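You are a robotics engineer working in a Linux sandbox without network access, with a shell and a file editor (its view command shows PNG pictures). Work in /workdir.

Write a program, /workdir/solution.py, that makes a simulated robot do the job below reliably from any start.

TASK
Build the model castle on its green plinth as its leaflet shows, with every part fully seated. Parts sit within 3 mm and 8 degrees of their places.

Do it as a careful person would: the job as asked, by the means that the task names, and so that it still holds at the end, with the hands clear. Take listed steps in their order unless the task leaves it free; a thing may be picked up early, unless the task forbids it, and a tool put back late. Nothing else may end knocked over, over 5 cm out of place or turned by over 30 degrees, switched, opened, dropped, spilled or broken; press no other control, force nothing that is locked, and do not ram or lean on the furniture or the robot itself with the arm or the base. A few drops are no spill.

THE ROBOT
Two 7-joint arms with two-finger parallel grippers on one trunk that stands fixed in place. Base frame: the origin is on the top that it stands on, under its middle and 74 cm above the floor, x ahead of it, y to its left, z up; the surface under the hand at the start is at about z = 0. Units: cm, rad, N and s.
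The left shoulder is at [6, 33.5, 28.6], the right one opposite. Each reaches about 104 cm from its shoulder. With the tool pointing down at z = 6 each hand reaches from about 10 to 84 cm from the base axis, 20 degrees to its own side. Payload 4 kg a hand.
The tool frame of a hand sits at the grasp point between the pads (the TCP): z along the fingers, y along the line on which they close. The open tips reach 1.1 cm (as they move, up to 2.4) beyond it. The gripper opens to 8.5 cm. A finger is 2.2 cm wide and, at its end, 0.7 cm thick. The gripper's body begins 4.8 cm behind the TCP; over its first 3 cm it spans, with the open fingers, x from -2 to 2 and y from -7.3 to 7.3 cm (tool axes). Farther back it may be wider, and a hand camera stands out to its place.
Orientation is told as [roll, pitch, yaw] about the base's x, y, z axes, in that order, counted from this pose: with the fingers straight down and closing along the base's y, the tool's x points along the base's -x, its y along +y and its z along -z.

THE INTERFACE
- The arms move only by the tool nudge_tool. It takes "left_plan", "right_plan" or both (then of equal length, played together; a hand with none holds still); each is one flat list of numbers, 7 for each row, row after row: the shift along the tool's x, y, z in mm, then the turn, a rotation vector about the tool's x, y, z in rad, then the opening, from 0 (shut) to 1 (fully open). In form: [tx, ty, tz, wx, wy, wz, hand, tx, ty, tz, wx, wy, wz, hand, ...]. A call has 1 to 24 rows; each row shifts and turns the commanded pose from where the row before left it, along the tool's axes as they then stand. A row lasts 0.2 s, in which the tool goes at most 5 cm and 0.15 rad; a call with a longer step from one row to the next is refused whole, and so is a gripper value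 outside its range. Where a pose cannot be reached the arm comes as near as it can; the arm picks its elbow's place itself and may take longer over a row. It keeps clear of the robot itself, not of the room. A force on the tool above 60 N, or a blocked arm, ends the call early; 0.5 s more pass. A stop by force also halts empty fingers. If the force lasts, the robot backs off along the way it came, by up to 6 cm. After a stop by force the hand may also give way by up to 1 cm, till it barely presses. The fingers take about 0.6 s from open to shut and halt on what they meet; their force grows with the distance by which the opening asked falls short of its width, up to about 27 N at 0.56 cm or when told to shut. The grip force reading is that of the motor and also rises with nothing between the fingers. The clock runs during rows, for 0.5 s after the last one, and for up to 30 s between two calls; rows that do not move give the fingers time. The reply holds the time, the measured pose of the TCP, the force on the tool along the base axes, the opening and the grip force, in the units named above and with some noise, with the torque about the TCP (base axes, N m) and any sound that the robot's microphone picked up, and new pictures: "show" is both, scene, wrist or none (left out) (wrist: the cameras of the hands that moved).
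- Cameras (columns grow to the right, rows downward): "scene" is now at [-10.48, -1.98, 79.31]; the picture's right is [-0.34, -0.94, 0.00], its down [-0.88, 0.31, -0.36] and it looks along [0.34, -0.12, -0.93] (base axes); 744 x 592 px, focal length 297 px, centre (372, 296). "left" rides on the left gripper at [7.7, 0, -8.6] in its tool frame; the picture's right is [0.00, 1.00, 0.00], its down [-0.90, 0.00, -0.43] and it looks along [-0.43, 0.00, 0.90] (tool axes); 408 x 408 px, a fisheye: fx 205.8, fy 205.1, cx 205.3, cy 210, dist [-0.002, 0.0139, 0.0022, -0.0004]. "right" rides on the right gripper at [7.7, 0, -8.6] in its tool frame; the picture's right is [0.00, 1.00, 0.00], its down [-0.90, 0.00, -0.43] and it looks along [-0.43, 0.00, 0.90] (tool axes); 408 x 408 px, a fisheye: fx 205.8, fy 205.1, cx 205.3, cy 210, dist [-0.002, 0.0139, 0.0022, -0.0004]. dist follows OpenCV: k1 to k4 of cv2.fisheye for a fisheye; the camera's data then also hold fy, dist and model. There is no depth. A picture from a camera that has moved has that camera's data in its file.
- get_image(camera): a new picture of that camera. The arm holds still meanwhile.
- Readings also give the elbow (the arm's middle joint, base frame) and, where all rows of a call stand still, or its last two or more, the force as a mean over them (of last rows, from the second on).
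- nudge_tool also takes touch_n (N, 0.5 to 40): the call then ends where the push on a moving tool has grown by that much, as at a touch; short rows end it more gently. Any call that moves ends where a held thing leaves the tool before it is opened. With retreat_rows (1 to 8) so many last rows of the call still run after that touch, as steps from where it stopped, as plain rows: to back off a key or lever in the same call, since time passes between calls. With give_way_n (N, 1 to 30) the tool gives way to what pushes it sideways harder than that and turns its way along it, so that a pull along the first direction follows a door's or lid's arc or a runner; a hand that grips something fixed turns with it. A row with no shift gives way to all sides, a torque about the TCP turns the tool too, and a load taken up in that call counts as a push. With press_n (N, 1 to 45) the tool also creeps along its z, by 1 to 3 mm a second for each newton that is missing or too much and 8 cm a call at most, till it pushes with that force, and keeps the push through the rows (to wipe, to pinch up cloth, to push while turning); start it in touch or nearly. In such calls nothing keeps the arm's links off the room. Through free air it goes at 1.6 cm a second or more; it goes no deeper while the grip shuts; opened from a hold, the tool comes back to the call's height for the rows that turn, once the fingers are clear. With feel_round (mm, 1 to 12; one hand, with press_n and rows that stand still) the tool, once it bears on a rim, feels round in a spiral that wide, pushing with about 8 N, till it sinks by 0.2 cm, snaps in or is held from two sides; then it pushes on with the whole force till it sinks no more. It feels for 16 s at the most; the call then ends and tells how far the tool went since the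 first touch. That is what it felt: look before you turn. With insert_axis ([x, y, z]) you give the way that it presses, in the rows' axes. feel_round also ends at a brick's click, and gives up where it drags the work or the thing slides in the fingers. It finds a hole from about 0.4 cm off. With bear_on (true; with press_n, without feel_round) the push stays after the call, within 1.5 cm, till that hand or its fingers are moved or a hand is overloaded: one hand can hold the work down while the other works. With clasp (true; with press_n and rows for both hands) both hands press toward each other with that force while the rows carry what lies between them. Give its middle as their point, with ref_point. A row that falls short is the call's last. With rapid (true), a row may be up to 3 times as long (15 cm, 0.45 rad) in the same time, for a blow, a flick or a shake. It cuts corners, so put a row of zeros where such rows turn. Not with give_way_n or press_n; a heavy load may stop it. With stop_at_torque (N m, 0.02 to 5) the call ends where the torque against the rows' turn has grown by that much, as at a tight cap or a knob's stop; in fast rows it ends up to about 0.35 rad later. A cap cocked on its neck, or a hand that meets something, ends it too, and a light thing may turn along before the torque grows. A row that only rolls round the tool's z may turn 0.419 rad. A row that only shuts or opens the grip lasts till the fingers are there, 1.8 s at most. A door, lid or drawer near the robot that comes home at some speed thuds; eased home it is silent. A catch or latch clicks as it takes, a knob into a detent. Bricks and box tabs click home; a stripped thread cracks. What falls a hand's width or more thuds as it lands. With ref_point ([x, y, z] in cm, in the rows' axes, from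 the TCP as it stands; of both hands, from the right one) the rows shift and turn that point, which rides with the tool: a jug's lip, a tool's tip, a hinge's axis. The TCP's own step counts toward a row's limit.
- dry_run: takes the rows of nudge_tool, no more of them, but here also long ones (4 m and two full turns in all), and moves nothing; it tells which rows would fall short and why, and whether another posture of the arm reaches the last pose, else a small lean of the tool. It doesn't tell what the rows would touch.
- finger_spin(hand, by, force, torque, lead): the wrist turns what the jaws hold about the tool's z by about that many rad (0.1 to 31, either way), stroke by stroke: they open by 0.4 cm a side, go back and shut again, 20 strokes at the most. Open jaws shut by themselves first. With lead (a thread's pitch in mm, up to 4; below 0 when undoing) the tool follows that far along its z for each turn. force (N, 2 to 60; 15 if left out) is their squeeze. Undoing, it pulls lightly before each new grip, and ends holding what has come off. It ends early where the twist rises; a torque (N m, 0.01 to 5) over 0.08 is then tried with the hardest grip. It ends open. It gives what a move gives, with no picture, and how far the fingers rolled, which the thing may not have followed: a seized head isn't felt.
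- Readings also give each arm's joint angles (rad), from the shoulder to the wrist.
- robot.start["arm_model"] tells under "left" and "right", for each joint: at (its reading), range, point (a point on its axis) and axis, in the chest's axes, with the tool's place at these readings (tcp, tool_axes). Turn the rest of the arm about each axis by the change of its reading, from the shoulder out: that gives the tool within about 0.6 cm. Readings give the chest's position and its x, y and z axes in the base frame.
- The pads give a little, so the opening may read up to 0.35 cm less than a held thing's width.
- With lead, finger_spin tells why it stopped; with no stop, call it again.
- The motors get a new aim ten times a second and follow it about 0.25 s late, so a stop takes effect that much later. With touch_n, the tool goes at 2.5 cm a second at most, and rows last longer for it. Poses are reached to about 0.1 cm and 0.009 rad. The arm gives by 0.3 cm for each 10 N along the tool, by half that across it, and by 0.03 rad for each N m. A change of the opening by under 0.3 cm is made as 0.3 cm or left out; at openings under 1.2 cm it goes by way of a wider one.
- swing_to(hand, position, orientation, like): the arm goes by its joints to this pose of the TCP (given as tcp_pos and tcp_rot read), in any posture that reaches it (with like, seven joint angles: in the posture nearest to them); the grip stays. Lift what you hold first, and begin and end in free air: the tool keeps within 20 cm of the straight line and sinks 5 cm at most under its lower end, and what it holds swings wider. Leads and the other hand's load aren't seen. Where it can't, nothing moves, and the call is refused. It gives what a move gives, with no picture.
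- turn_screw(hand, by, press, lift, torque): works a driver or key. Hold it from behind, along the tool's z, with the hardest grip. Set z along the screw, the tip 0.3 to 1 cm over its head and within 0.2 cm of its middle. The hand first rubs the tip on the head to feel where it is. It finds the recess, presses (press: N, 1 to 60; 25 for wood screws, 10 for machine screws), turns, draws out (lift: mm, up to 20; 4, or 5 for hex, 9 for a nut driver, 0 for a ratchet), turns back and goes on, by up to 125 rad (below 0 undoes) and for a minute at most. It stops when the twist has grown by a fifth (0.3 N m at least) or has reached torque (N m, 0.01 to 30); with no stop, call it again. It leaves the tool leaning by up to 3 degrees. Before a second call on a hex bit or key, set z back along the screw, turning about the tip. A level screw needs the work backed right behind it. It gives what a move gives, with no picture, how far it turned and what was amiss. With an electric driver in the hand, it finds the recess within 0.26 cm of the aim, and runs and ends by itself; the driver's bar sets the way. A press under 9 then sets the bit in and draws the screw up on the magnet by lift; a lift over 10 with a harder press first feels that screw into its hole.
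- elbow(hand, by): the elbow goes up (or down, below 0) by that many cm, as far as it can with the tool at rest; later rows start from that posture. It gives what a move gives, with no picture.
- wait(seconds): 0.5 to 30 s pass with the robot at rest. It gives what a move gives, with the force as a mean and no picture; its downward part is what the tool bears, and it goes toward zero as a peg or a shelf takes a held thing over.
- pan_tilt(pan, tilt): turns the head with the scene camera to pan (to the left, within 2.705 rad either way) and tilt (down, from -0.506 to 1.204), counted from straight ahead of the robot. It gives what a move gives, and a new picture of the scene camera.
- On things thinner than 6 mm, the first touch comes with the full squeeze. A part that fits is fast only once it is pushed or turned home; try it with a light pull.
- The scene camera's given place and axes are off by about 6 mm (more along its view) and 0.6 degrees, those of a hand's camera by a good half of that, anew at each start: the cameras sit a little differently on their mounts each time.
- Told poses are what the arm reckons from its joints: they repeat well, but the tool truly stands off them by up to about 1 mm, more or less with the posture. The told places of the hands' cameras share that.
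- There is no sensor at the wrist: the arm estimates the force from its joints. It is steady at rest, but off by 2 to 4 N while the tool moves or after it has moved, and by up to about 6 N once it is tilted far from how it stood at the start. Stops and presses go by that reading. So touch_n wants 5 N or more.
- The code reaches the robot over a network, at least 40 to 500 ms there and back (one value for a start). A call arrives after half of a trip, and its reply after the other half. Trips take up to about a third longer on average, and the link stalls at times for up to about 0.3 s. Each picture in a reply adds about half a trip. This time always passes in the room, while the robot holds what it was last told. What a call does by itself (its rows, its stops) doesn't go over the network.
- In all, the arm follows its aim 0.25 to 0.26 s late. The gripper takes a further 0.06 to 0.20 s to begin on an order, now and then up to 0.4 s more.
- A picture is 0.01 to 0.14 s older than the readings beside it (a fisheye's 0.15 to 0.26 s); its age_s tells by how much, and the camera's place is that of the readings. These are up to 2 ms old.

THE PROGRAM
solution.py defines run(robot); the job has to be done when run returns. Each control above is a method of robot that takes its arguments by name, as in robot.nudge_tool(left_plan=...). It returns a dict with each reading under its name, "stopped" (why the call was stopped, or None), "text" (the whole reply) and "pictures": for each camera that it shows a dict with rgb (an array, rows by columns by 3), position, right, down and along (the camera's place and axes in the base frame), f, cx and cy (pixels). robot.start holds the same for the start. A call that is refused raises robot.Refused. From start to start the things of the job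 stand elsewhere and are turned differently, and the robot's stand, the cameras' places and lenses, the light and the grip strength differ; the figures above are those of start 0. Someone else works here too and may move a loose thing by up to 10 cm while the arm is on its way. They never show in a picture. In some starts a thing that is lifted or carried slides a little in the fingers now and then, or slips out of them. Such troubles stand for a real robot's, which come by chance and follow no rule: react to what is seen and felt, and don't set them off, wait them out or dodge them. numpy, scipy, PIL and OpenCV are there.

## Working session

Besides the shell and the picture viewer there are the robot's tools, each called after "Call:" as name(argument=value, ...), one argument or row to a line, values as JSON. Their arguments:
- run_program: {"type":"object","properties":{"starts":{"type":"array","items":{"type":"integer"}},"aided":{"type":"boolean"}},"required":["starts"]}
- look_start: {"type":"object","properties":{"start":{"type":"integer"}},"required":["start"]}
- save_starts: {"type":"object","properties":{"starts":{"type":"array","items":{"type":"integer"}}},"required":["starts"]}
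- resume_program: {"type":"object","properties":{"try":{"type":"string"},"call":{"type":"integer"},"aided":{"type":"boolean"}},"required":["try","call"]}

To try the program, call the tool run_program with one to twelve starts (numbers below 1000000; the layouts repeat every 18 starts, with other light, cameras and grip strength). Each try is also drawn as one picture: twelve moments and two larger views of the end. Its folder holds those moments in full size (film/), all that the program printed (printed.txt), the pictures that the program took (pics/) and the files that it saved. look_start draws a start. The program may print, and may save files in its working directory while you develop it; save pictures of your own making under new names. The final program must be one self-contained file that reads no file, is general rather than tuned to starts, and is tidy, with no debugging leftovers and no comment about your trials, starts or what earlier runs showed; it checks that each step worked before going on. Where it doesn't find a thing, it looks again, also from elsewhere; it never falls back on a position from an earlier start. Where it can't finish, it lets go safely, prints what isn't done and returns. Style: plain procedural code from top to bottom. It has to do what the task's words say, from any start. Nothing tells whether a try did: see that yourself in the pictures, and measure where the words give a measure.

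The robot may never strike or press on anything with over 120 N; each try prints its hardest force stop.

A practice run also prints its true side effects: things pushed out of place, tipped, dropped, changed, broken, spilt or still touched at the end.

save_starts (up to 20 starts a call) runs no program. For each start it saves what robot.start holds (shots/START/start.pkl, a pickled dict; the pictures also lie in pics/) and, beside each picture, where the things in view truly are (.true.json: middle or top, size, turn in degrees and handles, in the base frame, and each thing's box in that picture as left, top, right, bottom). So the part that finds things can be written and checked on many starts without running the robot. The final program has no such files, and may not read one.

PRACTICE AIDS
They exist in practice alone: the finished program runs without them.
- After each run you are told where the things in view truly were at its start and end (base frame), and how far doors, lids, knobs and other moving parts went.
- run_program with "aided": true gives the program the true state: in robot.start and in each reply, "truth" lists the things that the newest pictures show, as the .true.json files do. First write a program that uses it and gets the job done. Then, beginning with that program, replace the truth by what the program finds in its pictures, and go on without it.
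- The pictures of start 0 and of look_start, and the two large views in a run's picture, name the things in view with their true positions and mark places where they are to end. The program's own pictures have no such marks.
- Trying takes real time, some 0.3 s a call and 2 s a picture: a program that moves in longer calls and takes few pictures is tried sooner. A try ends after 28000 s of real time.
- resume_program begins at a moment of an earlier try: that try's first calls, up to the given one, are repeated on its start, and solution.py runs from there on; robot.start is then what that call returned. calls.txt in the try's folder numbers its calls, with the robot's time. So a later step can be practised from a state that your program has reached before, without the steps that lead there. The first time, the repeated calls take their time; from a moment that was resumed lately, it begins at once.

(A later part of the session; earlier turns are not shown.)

View /workdir/v/a.png

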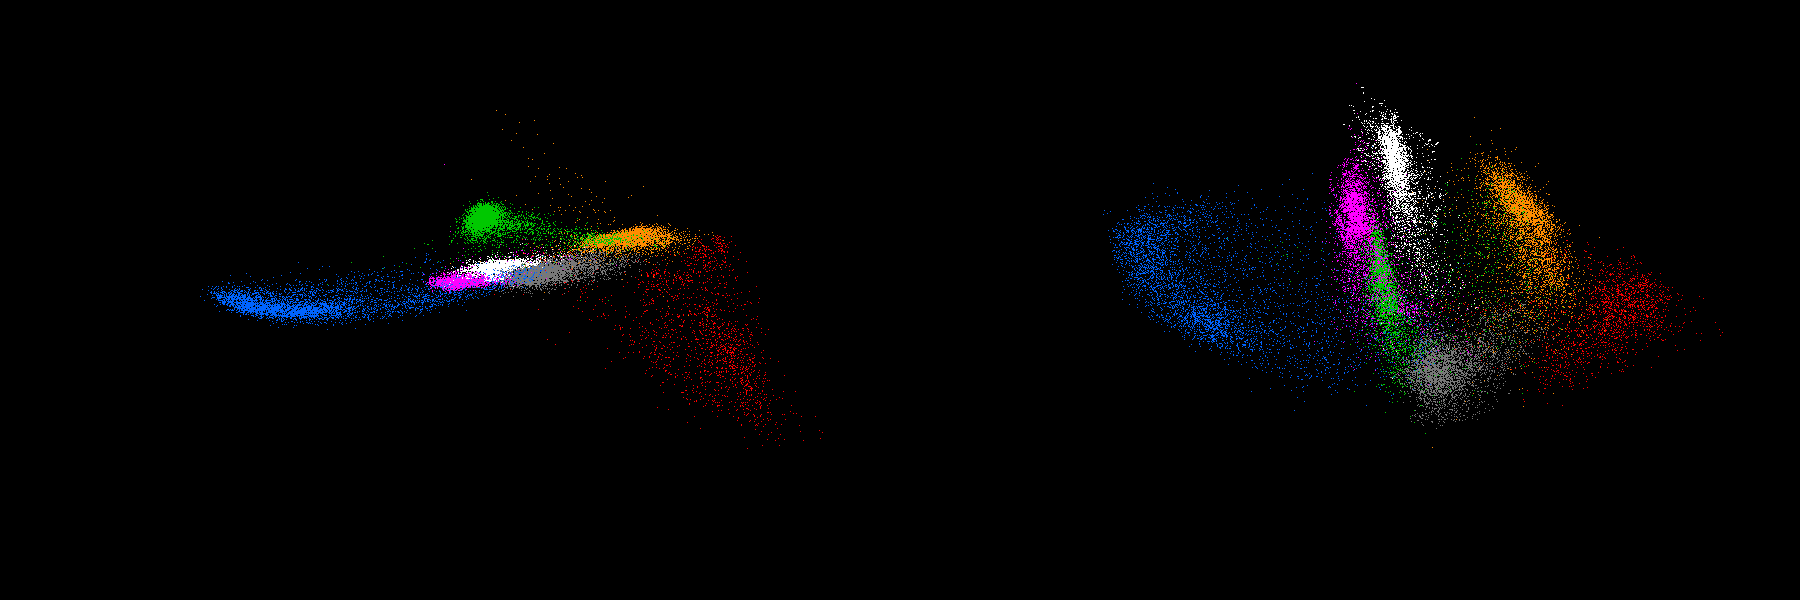

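```bash
cd /workdir && wc -l src/*.py *.py && cat src/00_head.py src/10_shapes.py
```

```text
   85 src/00_head.py
  138 src/10_shapes.py
  195 src/20_edges.py
  300 src/40_arm.py
    8 build.py
   26 cam.py
   23 dev.py
   23 devinit.py
   28 fake.py
   51 fitplinth.py
   47 kin.py
   13 meas.py
   17 mont.py
   35 mot.py
   23 refpose.py
    5 solution.py
   20 survey_exp.py
   26 sv.py
    5 t1.py
   37 t2.py
   12 tr.py
 1117 total
"""Builds the model castle on its plinth, step by step as the leaflet shows.

Lengths are in cm, angles in rad, poses are 4 x 4 matrices in the base frame.
"""
from types import SimpleNamespace as Record

import cv2
import numpy as np
from scipy import ndimage
from scipy.spatial import cKDTree
from scipy.spatial.transform import Rotation

HANDS = ("left", "right")
OTHER = {"left": "right", "right": "left"}
SIDE = {"left": 1, "right": -1}
UP = np.array([0.0, 0.0, 1.0])

S = Record()  # the robot and all that is known about the room


class Trouble(Exception):
    """A step did not go as planned."""


# ---------------------------------------------------------------- poses

def shift(x=0.0, y=0.0, z=0.0):
    pose = np.eye(4)
    pose[:3, 3] = x, y, z
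    return pose


def turn(x=0.0, y=0.0, z=0.0):
    pose = np.eye(4)
    pose[:3, :3] = cv2.Rodrigues(np.array([x, y, z], float))[0]
    return pose


def frame(x_axis, y_axis, z_axis, origin):
    pose = np.eye(4)
    pose[:3] = np.array([x_axis, y_axis, z_axis, origin]).T
    return pose


def inv(pose):
    return frame(*pose[:3, :3], -pose[:3, 3] @ pose[:3, :3])


def apply(pose, points):
    return np.asarray(points, float) @ pose[:3, :3].T + pose[:3, 3]


def rotvec(pose):
    return Rotation.from_matrix(pose[:3, :3]).as_rotvec()


def norm(vectors):
    return np.linalg.norm(vectors, axis=-1)


def unit(vectors):
    return vectors / (norm(vectors)[..., None] + 1e-12)


def wrap(angle, period=2 * np.pi):
    return (angle + period / 2) % period - period / 2


def swing(a, b):
    """The rotation vector of the shortest turn from direction a to direction b."""
    axis = np.cross(a, b)
    if norm(axis) < 1e-6 and a @ b < 0:
        axis = np.cross(a, [0.6, 0.7, 0.4]) * 1e-6
    return unit(axis) * np.arctan2(norm(axis), a @ b)


def turned(pose, vector):
    """The pose turned about its own origin by a rotation vector in base axes."""
    return shift(*pose[:3, 3]) @ turn(*vector) @ shift(*-pose[:3, 3]) @ pose


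def pointing_down(position, yaw=0.0):
    return shift(*position) @ turn(z=yaw) @ turn(y=np.pi)


# ---------------------------------------------------------------- shapes
# A shape is made of solids that are added or cut away in turn. Its origin is the middle of its
# underside. A solid is a square or round column, given by its levels: (z, length, width).

VOXEL = 0.1


def column(*levels, at=(0, 0), round=False, cut=False, pose=np.eye(4)):
    return Record(levels=np.array(levels, float), pose=shift(*at) @ pose, round=round, cut=cut)


def block(length, width, bottom, top, **options):
    return column((bottom, length, width), (top, length, width), **options)


def drum(*levels, **options):
    return column(*[(z, diameter, diameter) for z, diameter in levels], round=True, **options)


def merlons(places, length, width, bottom, rows=(0,), height=0.6):
    return [block(length, width, bottom, bottom + height, at=(x, y)) for x in places for y in rows]


def inside(solids, points):
    result = np.zeros(points.shape[:-1], bool)
    for solid in solids:
        x, y, z = np.moveaxis(apply(inv(solid.pose), points), -1, 0)
        heights, lengths, widths = solid.levels.T
        u, v = 2 * x / np.interp(z, heights, lengths), 2 * y / np.interp(z, heights, widths)
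        within = np.hypot(u, v) if solid.round else np.maximum(abs(u), abs(v))
        result[(within < 1) & (z > heights[0]) & (z < heights[-1])] = not solid.cut
    return result


def sharp_edges(solids, step):
    """Points along the real edges of a shape, with each edge's direction and its way out."""
    ends = []
    for solid in solids:
        if solid.round:
            angles = np.linspace(0, 2 * np.pi, max(8, int(np.pi * solid.levels[:, 1].max() / step)) + 1)
            outline = np.c_[np.cos(angles), np.sin(angles)] / (1 + np.cos(angles[1] / 2)) * 2
        else:
            outline = np.array([(1, 1), (-1, 1), (-1, -1), (1, -1), (1, 1)])
        rings = [apply(solid.pose, np.c_[outline * size / 2, np.full(len(outline), z)]) for z, *size in solid.levels]
        ends += [pair for ring in rings for pair in zip(ring, ring[1:])]
        if not solid.round:
            ends += [pair for low, high in zip(rings, rings[1:]) for pair in zip(low[1:], high[1:])]
    points, along = [], []
    for a, b in ends:
        if norm(b - a) > 0.12:
            count = max(1, round(norm(b - a) / step))
            points += [a + (b - a) * (k + 0.5) / count for k in range(count)]
            along += [unit(b - a)] * count
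    points, along = np.array(points), np.array(along)
    across = unit(np.cross(along, [0.31, 0.52, 0.8]))
    angles = np.linspace(0, 2 * np.pi, 24, endpoint=False)[:, None, None]
    probes = np.cos(angles) * across + np.sin(angles) * np.cross(along, across)
    filled = inside(solids, points + 0.08 * probes)
    share, out = filled.mean(0), -unit((probes * filled[..., None]).sum(0))
    real = (share > 0.05) & (share < 0.95) & (abs(share - 0.5) > 0.07)
    real[[pair[1] for pair in cKDTree(points).query_pairs(0.03)]] = False
    return points[real], along[real], out[real]


def round_sides(solids, step):
    """Heights on the round solids that stand on the shape's axis, with radius and its slope."""
    sides = []
    for solid in solids:
        if solid.round and not solid.cut and np.allclose(solid.pose, np.eye(4)):
            for (z0, d0, _), (z1, d1, _) in zip(solid.levels, solid.levels[1:]):
                count = round((z1 - z0) / step)
                sides += [(z0 + (z1 - z0) * s, (d0 + (d1 - d0) * s) / 2, (d1 - d0) / (z1 - z0) / 2)
                          for s in (np.arange(count) + 0.5) / max(count, 1)]
    return np.array(sides).reshape(-1, 3)


def make_shape(solids, step=0.3, **facts):
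    corners = np.vstack([apply(s.pose, [(length / 2 * x, width / 2 * y, z) for x in (-1, 1) for y in (-1, 1)])
                         for s in solids if not s.cut for z, length, width in s.levels])
    bounds = np.c_[corners.min(0), corners.max(0)]
    cells = np.stack(np.meshgrid(*[np.arange(a - VOXEL / 2, b + VOXEL, VOXEL) for a, b in bounds], indexing="ij"), -1)
    voxels = inside(solids, cells.astype(np.float32))
    surface = cells[voxels & ~ndimage.binary_erosion(voxels)]
    skin = surface[np.unique(np.round(surface / 0.4), axis=0, return_index=True)[1]]
    edges = sharp_edges(solids, step)
    return Record(solids=solids, bounds=bounds, middle=bounds.mean(1), voxels=voxels, edges=edges,
                  sides=round_sides(solids, step), skin=np.vstack([skin, edges[0]]), **facts)


def wall(length, count):
    merlon = length / (2 * count - 1)
    return [block(length - 0.3, 1.2, 0, 0.6), block(length, 1.2, 0.6, 4.0),
            *merlons(np.linspace(merlon - length, length - merlon, count) / 2, merlon, 1.2, 4.0)]


def boss(bottom, **options):
    return drum((bottom, 3.1), (bottom + 0.65, 3.1), (bottom + 0.8, 2.8), **options)


ROUND = 24  # the turns that stand for a round part's symmetry
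BOARD_MIDDLE, BOARD_SIZE, BOARD_TOP = np.array([0.0, 3.0]), np.array([76.0, 31.0]), 0.9
TABLE_SIZE = np.array([122.0, 84.0])
PLINTH_TOP = 2.2

PLINTH = make_shape([
    block(23, 15, -1.3, 0),
    block(16.88, 1.28, -0.6, 0, at=(0, 5.1), cut=True), block(4.08, 4.08, -0.6, 0, at=(0, 1.2), cut=True),
    block(11.08, 1.68, -0.6, 0, at=(0, -3.6), cut=True),
    *[block(1.28, 4.88, -0.6, 0, at=(x, 1.6), cut=True) for x in (-8, 8)],
    *[boss(0, at=(x, -3.6)) for x in (-8, 8)]], step=0.4)

SHAPES = {
    "short wall": make_shape(wall(5.1, 4), colour="grey", turns=2),
    "long wall": make_shape(wall(17.1, 10), colour="grey", turns=2),
    "keep": make_shape([block(4, 4, 0, 7.4), column((7.4, 3, 3), (8.05, 3, 3), (8.2, 2.7, 2.7))],
                       colour="grey", turns=4),
    "gate": make_shape([
        block(11, 1.6, 0, 6), *merlons((-5.17, -3.9, 3.9, 5.17), 0.66, 1.6, 6),
        block(3.3, 1.6, 0, 2.55, cut=True), block(4.3, 0.5, 0, 6, cut=True),
        drum((-0.8, 3.3), (0.8, 3.3), cut=True, pose=shift(z=2.55) @ turn(x=np.pi / 2))], colour="grey", turns=2),
    "portcullis": make_shape([block(4.2, 0.4, 0, 7.3)], colour="black", turns=2),
    "gatehouse top": make_shape([
        block(6.2, 2.6, 0, 2.5), *merlons(np.linspace(-2.77, 2.77, 5), 0.66, 0.5, 2.5, rows=(-1.05, 1.05)),
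        block(6.2, 1.7, 0, 0.8, cut=True), block(4.3, 0.5, 0.8, 2.2, cut=True)], colour="white", turns=2),
    "tower foot": make_shape([drum((0, 4.4), (3.6, 4.4)), boss(3.6), drum((0, 3.16), (3, 3.16), cut=True)],
                             colour="grey", turns=ROUND),
    "turret": make_shape([drum((0, 4.4), (2.8, 4.4), (3.2, 5), (3.6, 5)), boss(3.6),
                          drum((0, 3.16), (3, 3.16), cut=True)], colour="white", turns=ROUND),
    "roof": make_shape([drum((0, 4.8), (1, 4.8), (4.2, 0.1)), drum((0, 3.16), (0.9, 3.16), cut=True)],
                       colour="blue", turns=ROUND),
    "battlement": make_shape([
        block(4.6, 4.6, 0, 1.3), *merlons((-1.97, -0.66, 0.66, 1.97), 0.66, 0.66, 1.3, rows=(-1.97, 1.97)),
        *merlons((-1.97, 1.97), 0.66, 0.66, 1.3, rows=(-0.66, 0.66)), drum((1.3, 1.2), (2.7, 1.2)),
        drum((1.2, 0.6), (2.7, 0.6), cut=True), block(3.1, 3.1, 0, 0.8, cut=True)], colour="white", turns=4),
    "flag": make_shape([drum((0, 0.5), (5.3, 0.5)),
                        column((0.2, 1.4, 0.1), (2.15, 0.05, 0.1), pose=shift(z=4.6) @ turn(y=np.pi / 2))],
                       step=0.2, colour="red", turns=1),
}
```

```bash
cd /workdir && cat src/20_edges.py
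```

```text
# ---------------------------------------------------------------- fitting shapes to pictures

def make_view(picture, hand=None):
    """A picture with its camera's told pose; a hand's view also keeps where that hand was."""
    told = frame(picture["right"], picture["down"], picture["along"], picture["position"])
    told[:3, :3] = Rotation.from_matrix(told[:3, :3]).as_matrix()
    return Record(rgb=np.asarray(picture["rgb"]), told=told, camera=hand or "scene", dist=picture.get("dist"),
                  focal=np.array([picture["f"], picture.get("fy", picture["f"])]),
                  centre=np.array([picture["cx"], picture["cy"]]), blockers=[],
                  smooth=cv2.GaussianBlur(np.asarray(picture["rgb"], np.float32), (0, 0), 0.6))


def camera_pose(view):
    return view.told @ S.mount[view.camera]


def project(view, points):
    local = apply(inv(camera_pose(view)), points)
    if view.dist is None:
        return local[..., :2] / np.maximum(local[..., 2:], 1e-3) * view.focal + view.centre
    off = np.hypot(local[..., 0], local[..., 1]) + 1e-9
    angle = np.arctan2(off, local[..., 2])
    bent = angle * np.polyval([*view.dist[::-1], 1], np.minimum(angle, 1.6) ** 2)
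    return local[..., :2] * (bent / off)[..., None] * view.focal + view.centre


def sample(image, pixels):
    """The image's values at pixels, which may lie between its own."""
    flat = pixels.reshape(-1, 2).astype(np.float32)
    rows = np.resize(flat, (len(flat) // 1024 + 1, 1024, 2))
    values = cv2.remap(image, rows, None, cv2.INTER_LINEAR, borderMode=cv2.BORDER_REPLICATE)
    return values.reshape(-1, *image.shape[2:])[:len(flat)].reshape(pixels.shape[:-1] + image.shape[2:])


def in_picture(view, pixels, margin=4):
    size = np.array(view.rgb.shape[1::-1])
    within = ((pixels > margin) & (pixels < size - margin)).all(-1)
    return within if view.dist is None else within & (norm(pixels - view.centre) < 226 - margin)


def crossing(box, points, eye):
    """Where the lines from points to the eye enter and leave a box, as shares of their length."""
    way = eye - points
    reach = (box.T[:, None] - points) / np.where(abs(way) < 1e-9, 1e-9, way)
    return np.maximum(reach.min(0).max(-1), 0), np.minimum(reach.max(0).min(-1), 1)


def behind(shape, points, eye):
    """Which points (in the shape's frame) the shape hides from the eye."""
    enter, leave = crossing(shape.bounds, points, eye)
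    hidden = enter < leave
    if hidden.any():
        start, way = points[hidden], eye - points[hidden]
        count = int(((leave - enter)[hidden] * norm(way)).max() / 0.15) + 2
        shares = np.linspace(enter[hidden], leave[hidden], count)[..., None]
        cells = ((start + way * shares - shape.bounds[:, 0]) / VOXEL + 1).astype(int)
        cells = np.clip(cells, 0, np.array(shape.voxels.shape) - 1)
        hidden[hidden] = shape.voxels[cells[..., 0], cells[..., 1], cells[..., 2]].any(0)
    return hidden


def outline(shape, eye):
    """The edges and round sides that an eye (in the shape's frame) sees: points and directions."""
    points, along, out = shape.edges
    if len(shape.sides):
        z, radius, slope = np.tile(shape.sides, (2, 1)).T
        cosine = (radius + slope * (eye[2] - z)) / (np.hypot(*eye[:2]) + 1e-9)
        angle = np.arctan2(eye[1], eye[0]) + np.arccos(np.clip(cosine, -1, 1)) * np.repeat([1, -1], len(z) // 2)
        radial = np.c_[np.cos(angle), np.sin(angle), 0 * angle]
        rim = abs(cosine) < 1
        points = np.vstack([points, (radial * radius[:, None] + UP * z[:, None])[rim]])
        along = np.vstack([along, unit(radial * slope[:, None] + UP)[rim]])
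        out = np.vstack([out, unit(radial - UP * slope[:, None])[rim]])
    seen = ~behind(shape, points + 0.11 * out, eye)
    return points[seen], along[seen], out[seen]


def unblocked(view, points, others=()):
    """Which points the view shows, in spite of the hands and of other things (shape, pose)."""
    eye = camera_pose(view)[:3, 3]
    clear = in_picture(view, project(view, points))
    for boxes, pose in view.blockers:
        local, local_eye = apply(inv(pose), points), apply(inv(pose), eye)
        for box in boxes:
            enter, leave = crossing(box, local, local_eye)
            clear &= enter >= leave
    for shape, pose in others:
        clear[clear] = ~behind(shape, apply(inv(pose), points[clear]), apply(inv(pose), eye))
    return clear


def seen_edges(view, shape, pose, others=()):
    points, along, out = outline(shape, apply(inv(pose), camera_pose(view)[:3, 3]))
    clear = unblocked(view, apply(pose, points + 0.11 * out), others)
    return points[clear], along[clear], out[clear]


def match_edges(view, pose, edges, reach):
    """Looks across each edge for the picture's nearest strong edge, up to reach pixels away.

    Gives the points, how each moves across its edge in the picture when it moves in space
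    (pixels per cm), the offset of what was found (pixels) and the weight of that find.
    """
    points = apply(pose, edges[0])
    pixels = project(view, points)
    rates = np.stack([project(view, points + axis) - pixels for axis in np.eye(3) * 0.01], 1) * 100
    along = np.einsum("ni,nij->nj", edges[1] @ pose[:3, :3].T, rates)
    length, along = norm(along), unit(along)
    across = along[:, ::-1] * (1, -1)
    offsets = np.arange(-reach - 1, reach + 1.1, 0.5)
    spots = pixels[:, None] + across[:, None] * offsets[:, None]
    profile = sum(sample(view.smooth, spots + along[:, None] * k) for k in (-1, 0, 1)) / 3
    slope = norm(profile[:, 2:] - profile[:, :-2]) / (norm(profile[:, 1:-1]) + 90)
    left, middle, right = slope[:, :-2], slope[:, 1:-1], slope[:, 2:]
    places = offsets[2:-2] + 0.25 * (right - left) / np.maximum(2 * middle - left - right, 1e-6)
    merit = ((middle > left) & (middle >= right)) * middle / (middle + 0.03) / (1 + (offsets[2:-2] / reach * 1.5) ** 2)
    best = np.arange(len(points)), merit.argmax(1)
    weight = (merit[best] > 0) * middle[best] ** 2 / (middle[best] ** 2 + 0.02 ** 2) * np.minimum(length / 8, 1)
    return points, np.einsum("nij,nj->ni", rates, across), np.where(weight > 0, places[best], 0), weight


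def twist_rows(points, rates, origin):
    return np.hstack([rates, np.cross(points - origin, rates)])


def robust(offsets, scale):
    return 1 / (1 + (offsets / scale) ** 2) ** 2


def solve(rows, offsets, weights, spread, pull, scale):
    """A robust least-squares step; spread and pull are the prior's widths and where its middle lies."""
    step = np.zeros(rows.shape[1])
    for k in range(4):
        weighted = rows.T * weights * robust(offsets - rows @ step, scale * (1 if k else 2))
        stiffness = weighted @ rows + np.diag(np.asarray(spread) ** -2.0)
        step = np.linalg.solve(stiffness, weighted @ offsets + pull * np.asarray(spread) ** -2.0)
    return step, stiffness


def fit_pose(shape, pose, views, spread, reaches, others=(), prior=None, axes=np.eye(3)):
    """Fits a shape's pose to the edges in views.

    spread is how far it may shift and turn from the prior along the axes (columns). The result's
    support is the share of its edges that the pictures confirm.
    """
    prior = pose if prior is None else prior
    both = np.kron(np.eye(2), axes)
    support, stiffness, edges = 0.0, np.eye(6), None
    for k, reach in enumerate(reaches):
        if k % 2 == 0:
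            edges = [seen_edges(view, shape, pose, others) for view in views]
        found = [match_edges(view, pose, e, reach) for view, e in zip(views, edges) if len(e[0])]
        if not found:
            break
        points, rates, offsets, weights = (np.concatenate(a) for a in zip(*found))
        middle = apply(pose, shape.middle)
        rows = twist_rows(points, rates, middle) @ both
        pull = np.r_[apply(prior, shape.middle) - middle, rotvec(prior @ inv(pose))] @ both
        step, stiffness = solve(rows, offsets, weights, spread, pull, max(reach / 3, 0.7))
        support = (weights * robust(offsets - rows @ step, 1.2)).sum() / (len(weights) + 10)
        step = both @ step
        pose = shift(*middle + step[:3]) @ turn(*step[3:]) @ shift(*-middle) @ pose
    return Record(pose=pose, support=support, error=np.sqrt(np.diag(np.linalg.inv(stiffness))))


def calibrate(views, reaches=(9, 9, 5, 5, 3, 2, 2)):
    """Finds the plinth's exact pose and how each camera really sits on its mount."""
    cameras = list(S.mount)
    spread = np.r_[3, 3, 0.03, 0.001, 0.001, 0.1, np.tile([0.3, 0.3, 0.5, 0.008, 0.008, 0.008], len(cameras)),
                   np.tile([0.04] * 3 + [0.001] * 3, len(views))]
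    for reach in reaches:
        rows, offsets, weights = [], [], []
        for k, view in enumerate(views):
            points, along, out = seen_edges(view, PLINTH, S.plinth)
            top = abs(points[:, 2]) < 0.01
            if top.sum() < 30:
                continue
            points, rates, offset, weight = match_edges(view, S.plinth, (points[top], along[top]), reach)
            camera = camera_pose(view)
            by_camera = -twist_rows(apply(inv(camera), points), rates @ camera[:3, :3], 0)
            row = np.zeros((len(points), 1 + len(cameras) + len(views), 6))
            row[:, 0] = twist_rows(points, rates, S.plinth[:3, 3])
            row[:, 1 + cameras.index(view.camera)] = row[:, 1 + len(cameras) + k] = by_camera
            rows.append(row.reshape(len(points), -1)), offsets.append(offset), weights.append(weight)
        pull = np.zeros((1 + len(cameras) + len(views), 6))
        pull[0, 2:5] = PLINTH_TOP - S.plinth[2, 3], *swing(S.plinth[:3, 2], UP)[:2]
        pull[1:1 + len(cameras)] = [-np.r_[S.mount[c][:3, 3], rotvec(S.mount[c])] for c in cameras]
        rows, offsets, weights = np.vstack(rows), np.concatenate(offsets), np.concatenate(weights)
        step = solve(rows, offsets, weights, spread, pull.ravel(), max(reach / 3, 0.7))[0]
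        support = np.average(robust(offsets - rows @ step, 1.2), weights=weights)
        step = step.reshape(-1, 6)
        S.plinth = shift(*step[0, :3]) @ turned(S.plinth, step[0, 3:])
        for camera, change in zip(cameras, step[1:]):
            S.mount[camera] = S.mount[camera] @ shift(*change[:3]) @ turn(*change[3:])
    return support
```

```bash
cd /workdir && cat src/40_arm.py
```

```text
# ---------------------------------------------------------------- the arms and what they must miss

FULL_OPENING = 8.5
ARM_RADIUS = 5.0
JOINT_MARGIN = 0.08
HOME_JOINTS = np.array([0.55, 0.15, 0.0, 1.85, 0.0, 1.14, 0.0])  # elbow up, tool down, roll in mid-range


def arm_pose(hand, joints):
    """The tool's pose, and a point and the axis of each joint."""
    model, pose = S.arm_model[hand], shift(*S.chest)
    points, axes = [], []
    for axis, point, at, angle in zip(model["axis"], model["point"], model["at"], joints):
        points.append(pose[:3, :3] @ point + pose[:3, 3])
        axes.append(pose[:3, :3] @ axis)
        step = turn(*axis * (angle - at))
        step[:3, 3] = point - step[:3, :3] @ point
        pose = pose @ step
    return pose @ frame(*model["tool_axes"], model["tcp"]), np.array(points), np.array(axes)


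def follow(hand, joints, path):
    """The postures in which the arm follows a path of tool poses; None where it cannot."""
    low, high = S.arm_model[hand]["range"].T
    low, high = np.minimum(low + JOINT_MARGIN, joints - 0.01), np.maximum(high - JOINT_MARGIN, joints + 0.01)
    low[3] = min(0.3, joints[3] - 0.01)
    postures = []
    for goal in path:
        for _ in range(6):
            pose, points, axes = arm_pose(hand, joints)
            spin = cv2.Rodrigues(goal[:3, :3] @ pose[:3, :3].T)[0].ravel()
            error = np.r_[(goal[:3, 3] - pose[:3, 3]) / 30, spin]
            if norm(error) < 0.004:
                break
            rates = np.vstack([np.cross(axes, pose[:3, 3] - points).T / 30, axes.T])
            joints = joints + rates.T @ np.linalg.solve(rates @ rates.T + 1e-3 * np.eye(6), error)
        if norm(error) > 0.01 or (joints < low).any() or (joints > high).any():
            return None
        postures.append(Record(joints=joints, pose=goal, points=points))
    return postures


def tip_reach(width):
    """How far the finger tips stand beyond the TCP at an opening."""
    return np.sqrt(5.715 ** 2 - (width / 2 - 0.49) ** 2) - 3.25


def hand_boxes(width, wider=None):
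    """The hand as boxes (x, y and z ranges, tool frame); the fingers sweep from width to wider."""
    wider = wider or width
    near, far, tip, short = width / 2, wider / 2, tip_reach(width), tip_reach(wider)
    finger = [[(-1.1, 1.1), (near, far + 0.7), (short - 3.75, tip)],
              [(-0.8, 0.8), (near + 0.7, far + 1.35), (short - 3.75, tip - 0.55)],
              [(-1.5, 1.5), (near + 0.1, far + 3.1), (-4.8, tip - 3.95)],
              [(-1.0, 1.0), (near + 1.0, min(far + 5.0, 7.3)), (-4.8, tip - 5.7)]]
    mirrored = [[x, (-y[1], -y[0]), z] for x, y, z in finger]
    body = [[(-2.0, 2.0), (-6.2 - far / 4, 6.2 + far / 4), (-9.3, -4.8)],
            [(-3.8, 3.8), (-4.0, 4.0), (-20.0, -7.5)],
            [(3.8, 10.0), (-2.2, 2.2), (-13.5, -7.5)]]
    return np.array(finger + mirrored + body)


def box_points(boxes, step):
    """Points on the faces of boxes."""
    points = []
    for box in boxes:
        grid = np.stack(np.meshgrid(*[np.linspace(a, b, int((b - a) / step) + 2) for a, b in box]), -1)
        grid = grid.reshape(-1, 3)
        points.append(grid[((grid == box[:, 0]) | (grid == box[:, 1])).any(1)])
    return np.vstack(points)


def box_gap(boxes, pose, points):
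    """The least distance from the points to boxes that ride with a pose; below 0 inside."""
    local = apply(inv(pose), points)
    local = local[((local > boxes[:, :, 0].min(0) - 3) & (local < boxes[:, :, 1].max(0) + 3)).all(1)]
    if not len(local):
        return 3.0
    out = np.maximum(boxes[:, None, :, 0] - local, local - boxes[:, None, :, 1])
    return (norm(np.maximum(out, 0)) + np.minimum(out.max(2), 0)).min()


def ground(points):
    """The height of the table or the board under points."""
    local = apply(inv(S.plinth), points)
    return np.where((abs(local[..., :2] - BOARD_MIDDLE) < BOARD_SIZE / 2).all(-1), BOARD_TOP, 0.0)


def ground_gap(boxes, pose):
    corners = apply(pose, boxes[:, [0, 1, 2], CORNERS].reshape(-1, 3))
    return (corners[:, 2] - ground(corners)).min()


CORNERS = np.array([(x, y, z) for x in (0, 1) for y in (0, 1) for z in (0, 1)])


def link_balls(points, pose):
    """Middles of the balls that stand for upper arm, forearm and wrist."""
    ends = [points[1], points[3], points[5], apply(pose, [0, 0, -19])]
    return np.vstack([np.linspace(a, b, n)[1:] for a, b, n in zip(ends, ends[1:], (12, 9, 4))])


def arm_points(hand, posture=None, width=None):
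    """Points on an arm, its hand and what that holds."""
    if posture is None:
        posture = Record(pose=tool(hand), points=arm_pose(hand, joints_of(hand))[1])
    around = unit(np.vstack([CORNERS - 0.5, np.eye(3), -np.eye(3)])) * ARM_RADIUS
    links = (link_balls(posture.points, posture.pose)[:, None] + around).reshape(-1, 3)
    points = [links, apply(posture.pose, box_points(hand_boxes(opening(hand) if width is None else width), 0.7))]
    if S.held[hand]:
        points.append(apply(posture.pose @ S.held[hand].in_hand, S.held[hand].shape.skin))
    return np.vstack(points)


def robot_points():
    """Points on the trunk and on the columns under the shoulders."""
    angles = np.linspace(0, 2 * np.pi, 30, endpoint=False)
    ring = np.c_[np.cos(angles), np.sin(angles), 0 * angles]
    points = [ring * 4.8 + (6, y, z) for y in (-33, 33) for z in np.arange(0, 35, 1.0)]
    points += [ring * 4.6 + (0, 0, z) for z in np.arange(0, 6, 1.0)]
    points += [ring * 2.2 + (-z / 6, 0, z) for z in np.arange(6, 80, 2.0)]
    return np.vstack(points + [box_points(np.array([[(-12, 8.5), (-2.6, 2.6), (5, 10.5)]]), 1.0)])


def room_points(without=()):
    """Points on everything that stands on the table."""
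    parts = [apply(p.pose, p.shape.skin) for p in S.parts
             if p.pose is not None and not any(p is q for q in (*without, *S.held.values()))]
    return np.vstack([S.robot_points, apply(S.plinth, FURNITURE), apply(S.leaflet, LEAFLET.skin), *parts])


def wall_gap(points):
    """How far points stay inside the table's right and far edges, where the room's walls rise."""
    local = apply(inv(S.plinth), points)
    return min(TABLE_SIZE[0] / 2 - local[:, 0].max(), TABLE_SIZE[1] / 2 - local[:, 1].max())


def links_clear(postures, tree):
    balls = np.vstack([link_balls(p.points, p.pose) for p in postures])
    own_shoulder = norm(balls - postures[0].points[1]) < 13
    gap = min(tree.query(balls[~own_shoulder])[0].min(), wall_gap(balls), balls[:, 2].min() - 2)
    return gap > ARM_RADIUS + 0.5


def load_boxes(hand):
    """What a hand holds as a box in that thing's frame, and that frame in the tool's."""
    held = S.held[hand]
    return (held.shape.bounds[None], held.in_hand) if held else None


def path_clear(poses, boxes, load, points, margin):
    """Whether hand and load keep a margin; at first no more than they begin with."""
    def gap(pose):
        gaps = [box_gap(boxes, pose, points), ground_gap(boxes, pose), wall_gap(apply(pose, [(10, 0, -10)])) - 2]
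        if load:
            gaps += [box_gap(load[0], pose @ load[1], points), ground_gap(load[0], pose @ load[1])]
        return min(gaps)

    start = min(gap(poses[0]), margin) - 0.05
    for k, (a, b) in enumerate(zip(poses, poses[1:])):
        need = start if k < 2 else margin
        if min(gap(b), gap(shift(*(a[:3, 3] - b[:3, 3]) / 2) @ b)) < need:
            return False
    return True


# ---------------------------------------------------------------- moving

def line(start, goal, extra_turns=0, step=4.0):
    """Poses along a straight move; the roll about the tool's z may go the long way round."""
    lean = swing(start[:3, 2], goal[:3, 2])
    rest = inv(turn(*lean) @ start) @ goal
    roll = np.arctan2(rest[1, 0], rest[0, 0]) + 2 * np.pi * extra_turns
    way = goal[:3, 3] - start[:3, 3]
    count = max(1, int(np.ceil(max(norm(way) / step, np.hypot(norm(lean), roll) / 0.135))))
    return [shift(*way * s) @ turned(start, lean * s) @ turn(z=roll * s) for s in np.arange(1, count + 1) / count]


def upright(pose, position):
    """The tool set straight down at a position, with the roll that it has in a pose."""
    return shift(*position - pose[:3, 3]) @ turned(pose, swing(pose[:3, 2], -UP))


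def routes(hand, start, goal):
    """Ways from one pose in free air to another, the plain ones first."""
    a, b, hub = start[:3, 3], goal[:3, 3], home(hand).pose[:3, 3]
    over = [[p + UP * max(z - p[2], 0) for p in (a, b)] for z in (20, 27, 35)]
    plans = [([], [])]
    plans += [([shift(*p - a) @ start], [shift(*q - b) @ goal]) for p, q in over]
    plans += [([upright(start, hub)], [upright(goal, hub)])]
    plans += [([shift(*p - a) @ start, upright(start, hub)], [upright(goal, hub), shift(*q - b) @ goal])
              for p, q in over[::2]]
    for before, after in plans:
        stops = [start, *before, *after, goal]
        for extra in (0, 1, -1):
            path = []
            for k, (p, q) in enumerate(zip(stops, stops[1:])):
                if not np.allclose(p, q) or k == len(before):
                    path += line(p, q, extra if k == len(before) else 0)
            yield path


def posture_at(hand, joints):
    pose, points, _ = arm_pose(hand, joints)
    return Record(joints=joints, pose=pose, points=points)


def home(hand):
    return posture_at(hand, HOME_JOINTS)


def find_route(hand, goal, then=(), width=None, margin=1.5, tidy=True):
    """A clear path to the goal from which the arm can go on through the poses of then."""
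    points = np.vstack([room_points(), arm_points(OTHER[hand])])
    tree, now = cKDTree(points), posture_at(hand, joints_of(hand))
    now.pose = S.command[hand]
    boxes = hand_boxes(*sorted([opening(hand), opening(hand) if width is None else width]))
    for path in routes(hand, now.pose, goal):
        postures = follow(hand, now.joints, [*path, *then])
        if not postures or tidy and abs(postures[-1].joints[2]) > 1.2 or not links_clear(postures, tree):
            continue
        if path_clear([now.pose, *path], boxes, load_boxes(hand), points, margin):
            return path
    return None


def tool(hand):
    """The measured pose of a tool."""
    pose = shift(*S.reading[hand + "_tcp_pos"])
    pose[:3, :3] = Rotation.from_euler("xyz", S.reading[hand + "_tcp_rot"]).as_matrix()
    return pose @ turn(y=np.pi)


def joints_of(hand):
    return np.array(S.reading[hand + "_joint angles"], float)


def opening(hand):
    return min(S.reading[hand + "_grip_width"], FULL_OPENING)


def play(hand, path, width=None, **options):
    """Sends a path as rows; returns False if the robot ended it early."""
    if width is not None:
        S.grip[hand] = float(np.clip(width / FULL_OPENING, 0, 1))
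    for first in range(0, len(path), 24):
        rows = []
        for pose in path[first:first + 24]:
            step = inv(S.command[hand]) @ pose
            rows += [*step[:3, 3] * 10, *rotvec(step), S.grip[hand]]
            S.command[hand] = pose
        S.reading = S.robot.nudge_tool(**{hand + "_plan": [round(float(v), 6) for v in rows]}, **options)
        ended = S.reading["stopped"] or "out of reach" in S.reading["text"]
        lag = inv(S.command[hand]) @ tool(hand)
        share = 1 if ended or norm(lag[:3, 3]) > 0.2 else 0.3  # small lags are mostly play in the joints
        S.command[hand] = S.command[hand] @ shift(*lag[:3, 3] * share) @ turn(*rotvec(lag) * share)
        if ended:
            return False
    return True


def move(hand, goal, width=None, step=4.0):
    """A straight move that is expected to meet nothing."""
    if not play(hand, line(S.command[hand], goal, step=step), width):
        raise Trouble(f"the {hand} hand did not get there: {S.reading['stopped'] or 'out of reach'}")


def go_home(hand):
    """Brings an arm back to the posture that all plans start from."""
    goal, start = home(hand).pose, S.command[hand]
    for stop in (goal, upright(start, goal[:3, 3]), *[shift(z=max(z - start[2, 3], 0)) @ start for z in (30, 22)]):
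        path = find_route(hand, stop, tidy=False)
        if path and play(hand, path):
            break
    if abs(joints_of(hand) - HOME_JOINTS).max() > 0.15:
        tree = cKDTree(np.vstack([room_points(), arm_points(OTHER[hand])]))
        if not links_clear([posture_at(hand, q) for q in np.linspace(joints_of(hand), HOME_JOINTS, 12)], tree):
            S.reading = S.robot.elbow(hand=hand, by=30)
        angles = Rotation.from_matrix((goal @ turn(y=-np.pi))[:3, :3]).as_euler("xyz")
        S.reading = S.robot.swing_to(hand=hand, position=goal[:3, 3].tolist(), orientation=angles.tolist(),
                                     like=HOME_JOINTS.tolist())
        S.command[hand] = tool(hand)


def travel(hand, goal, then=(), width=None, margin=1.5):
    """Goes to a pose in free air, round whatever is in the way."""
    path = find_route(hand, goal, then, width, margin)
    if path is None:
        go_home(hand)
        path = find_route(hand, goal, then, width, margin, tidy=False)
    if path is None:
        raise Trouble(f"no clear way for the {hand} hand")
    if not play(hand, path, width):
        raise Trouble(f"the {hand} hand did not get there: {S.reading['stopped'] or 'out of reach'}")


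def set_fingers(hand, width):
    play(hand, [S.command[hand]], width)
```

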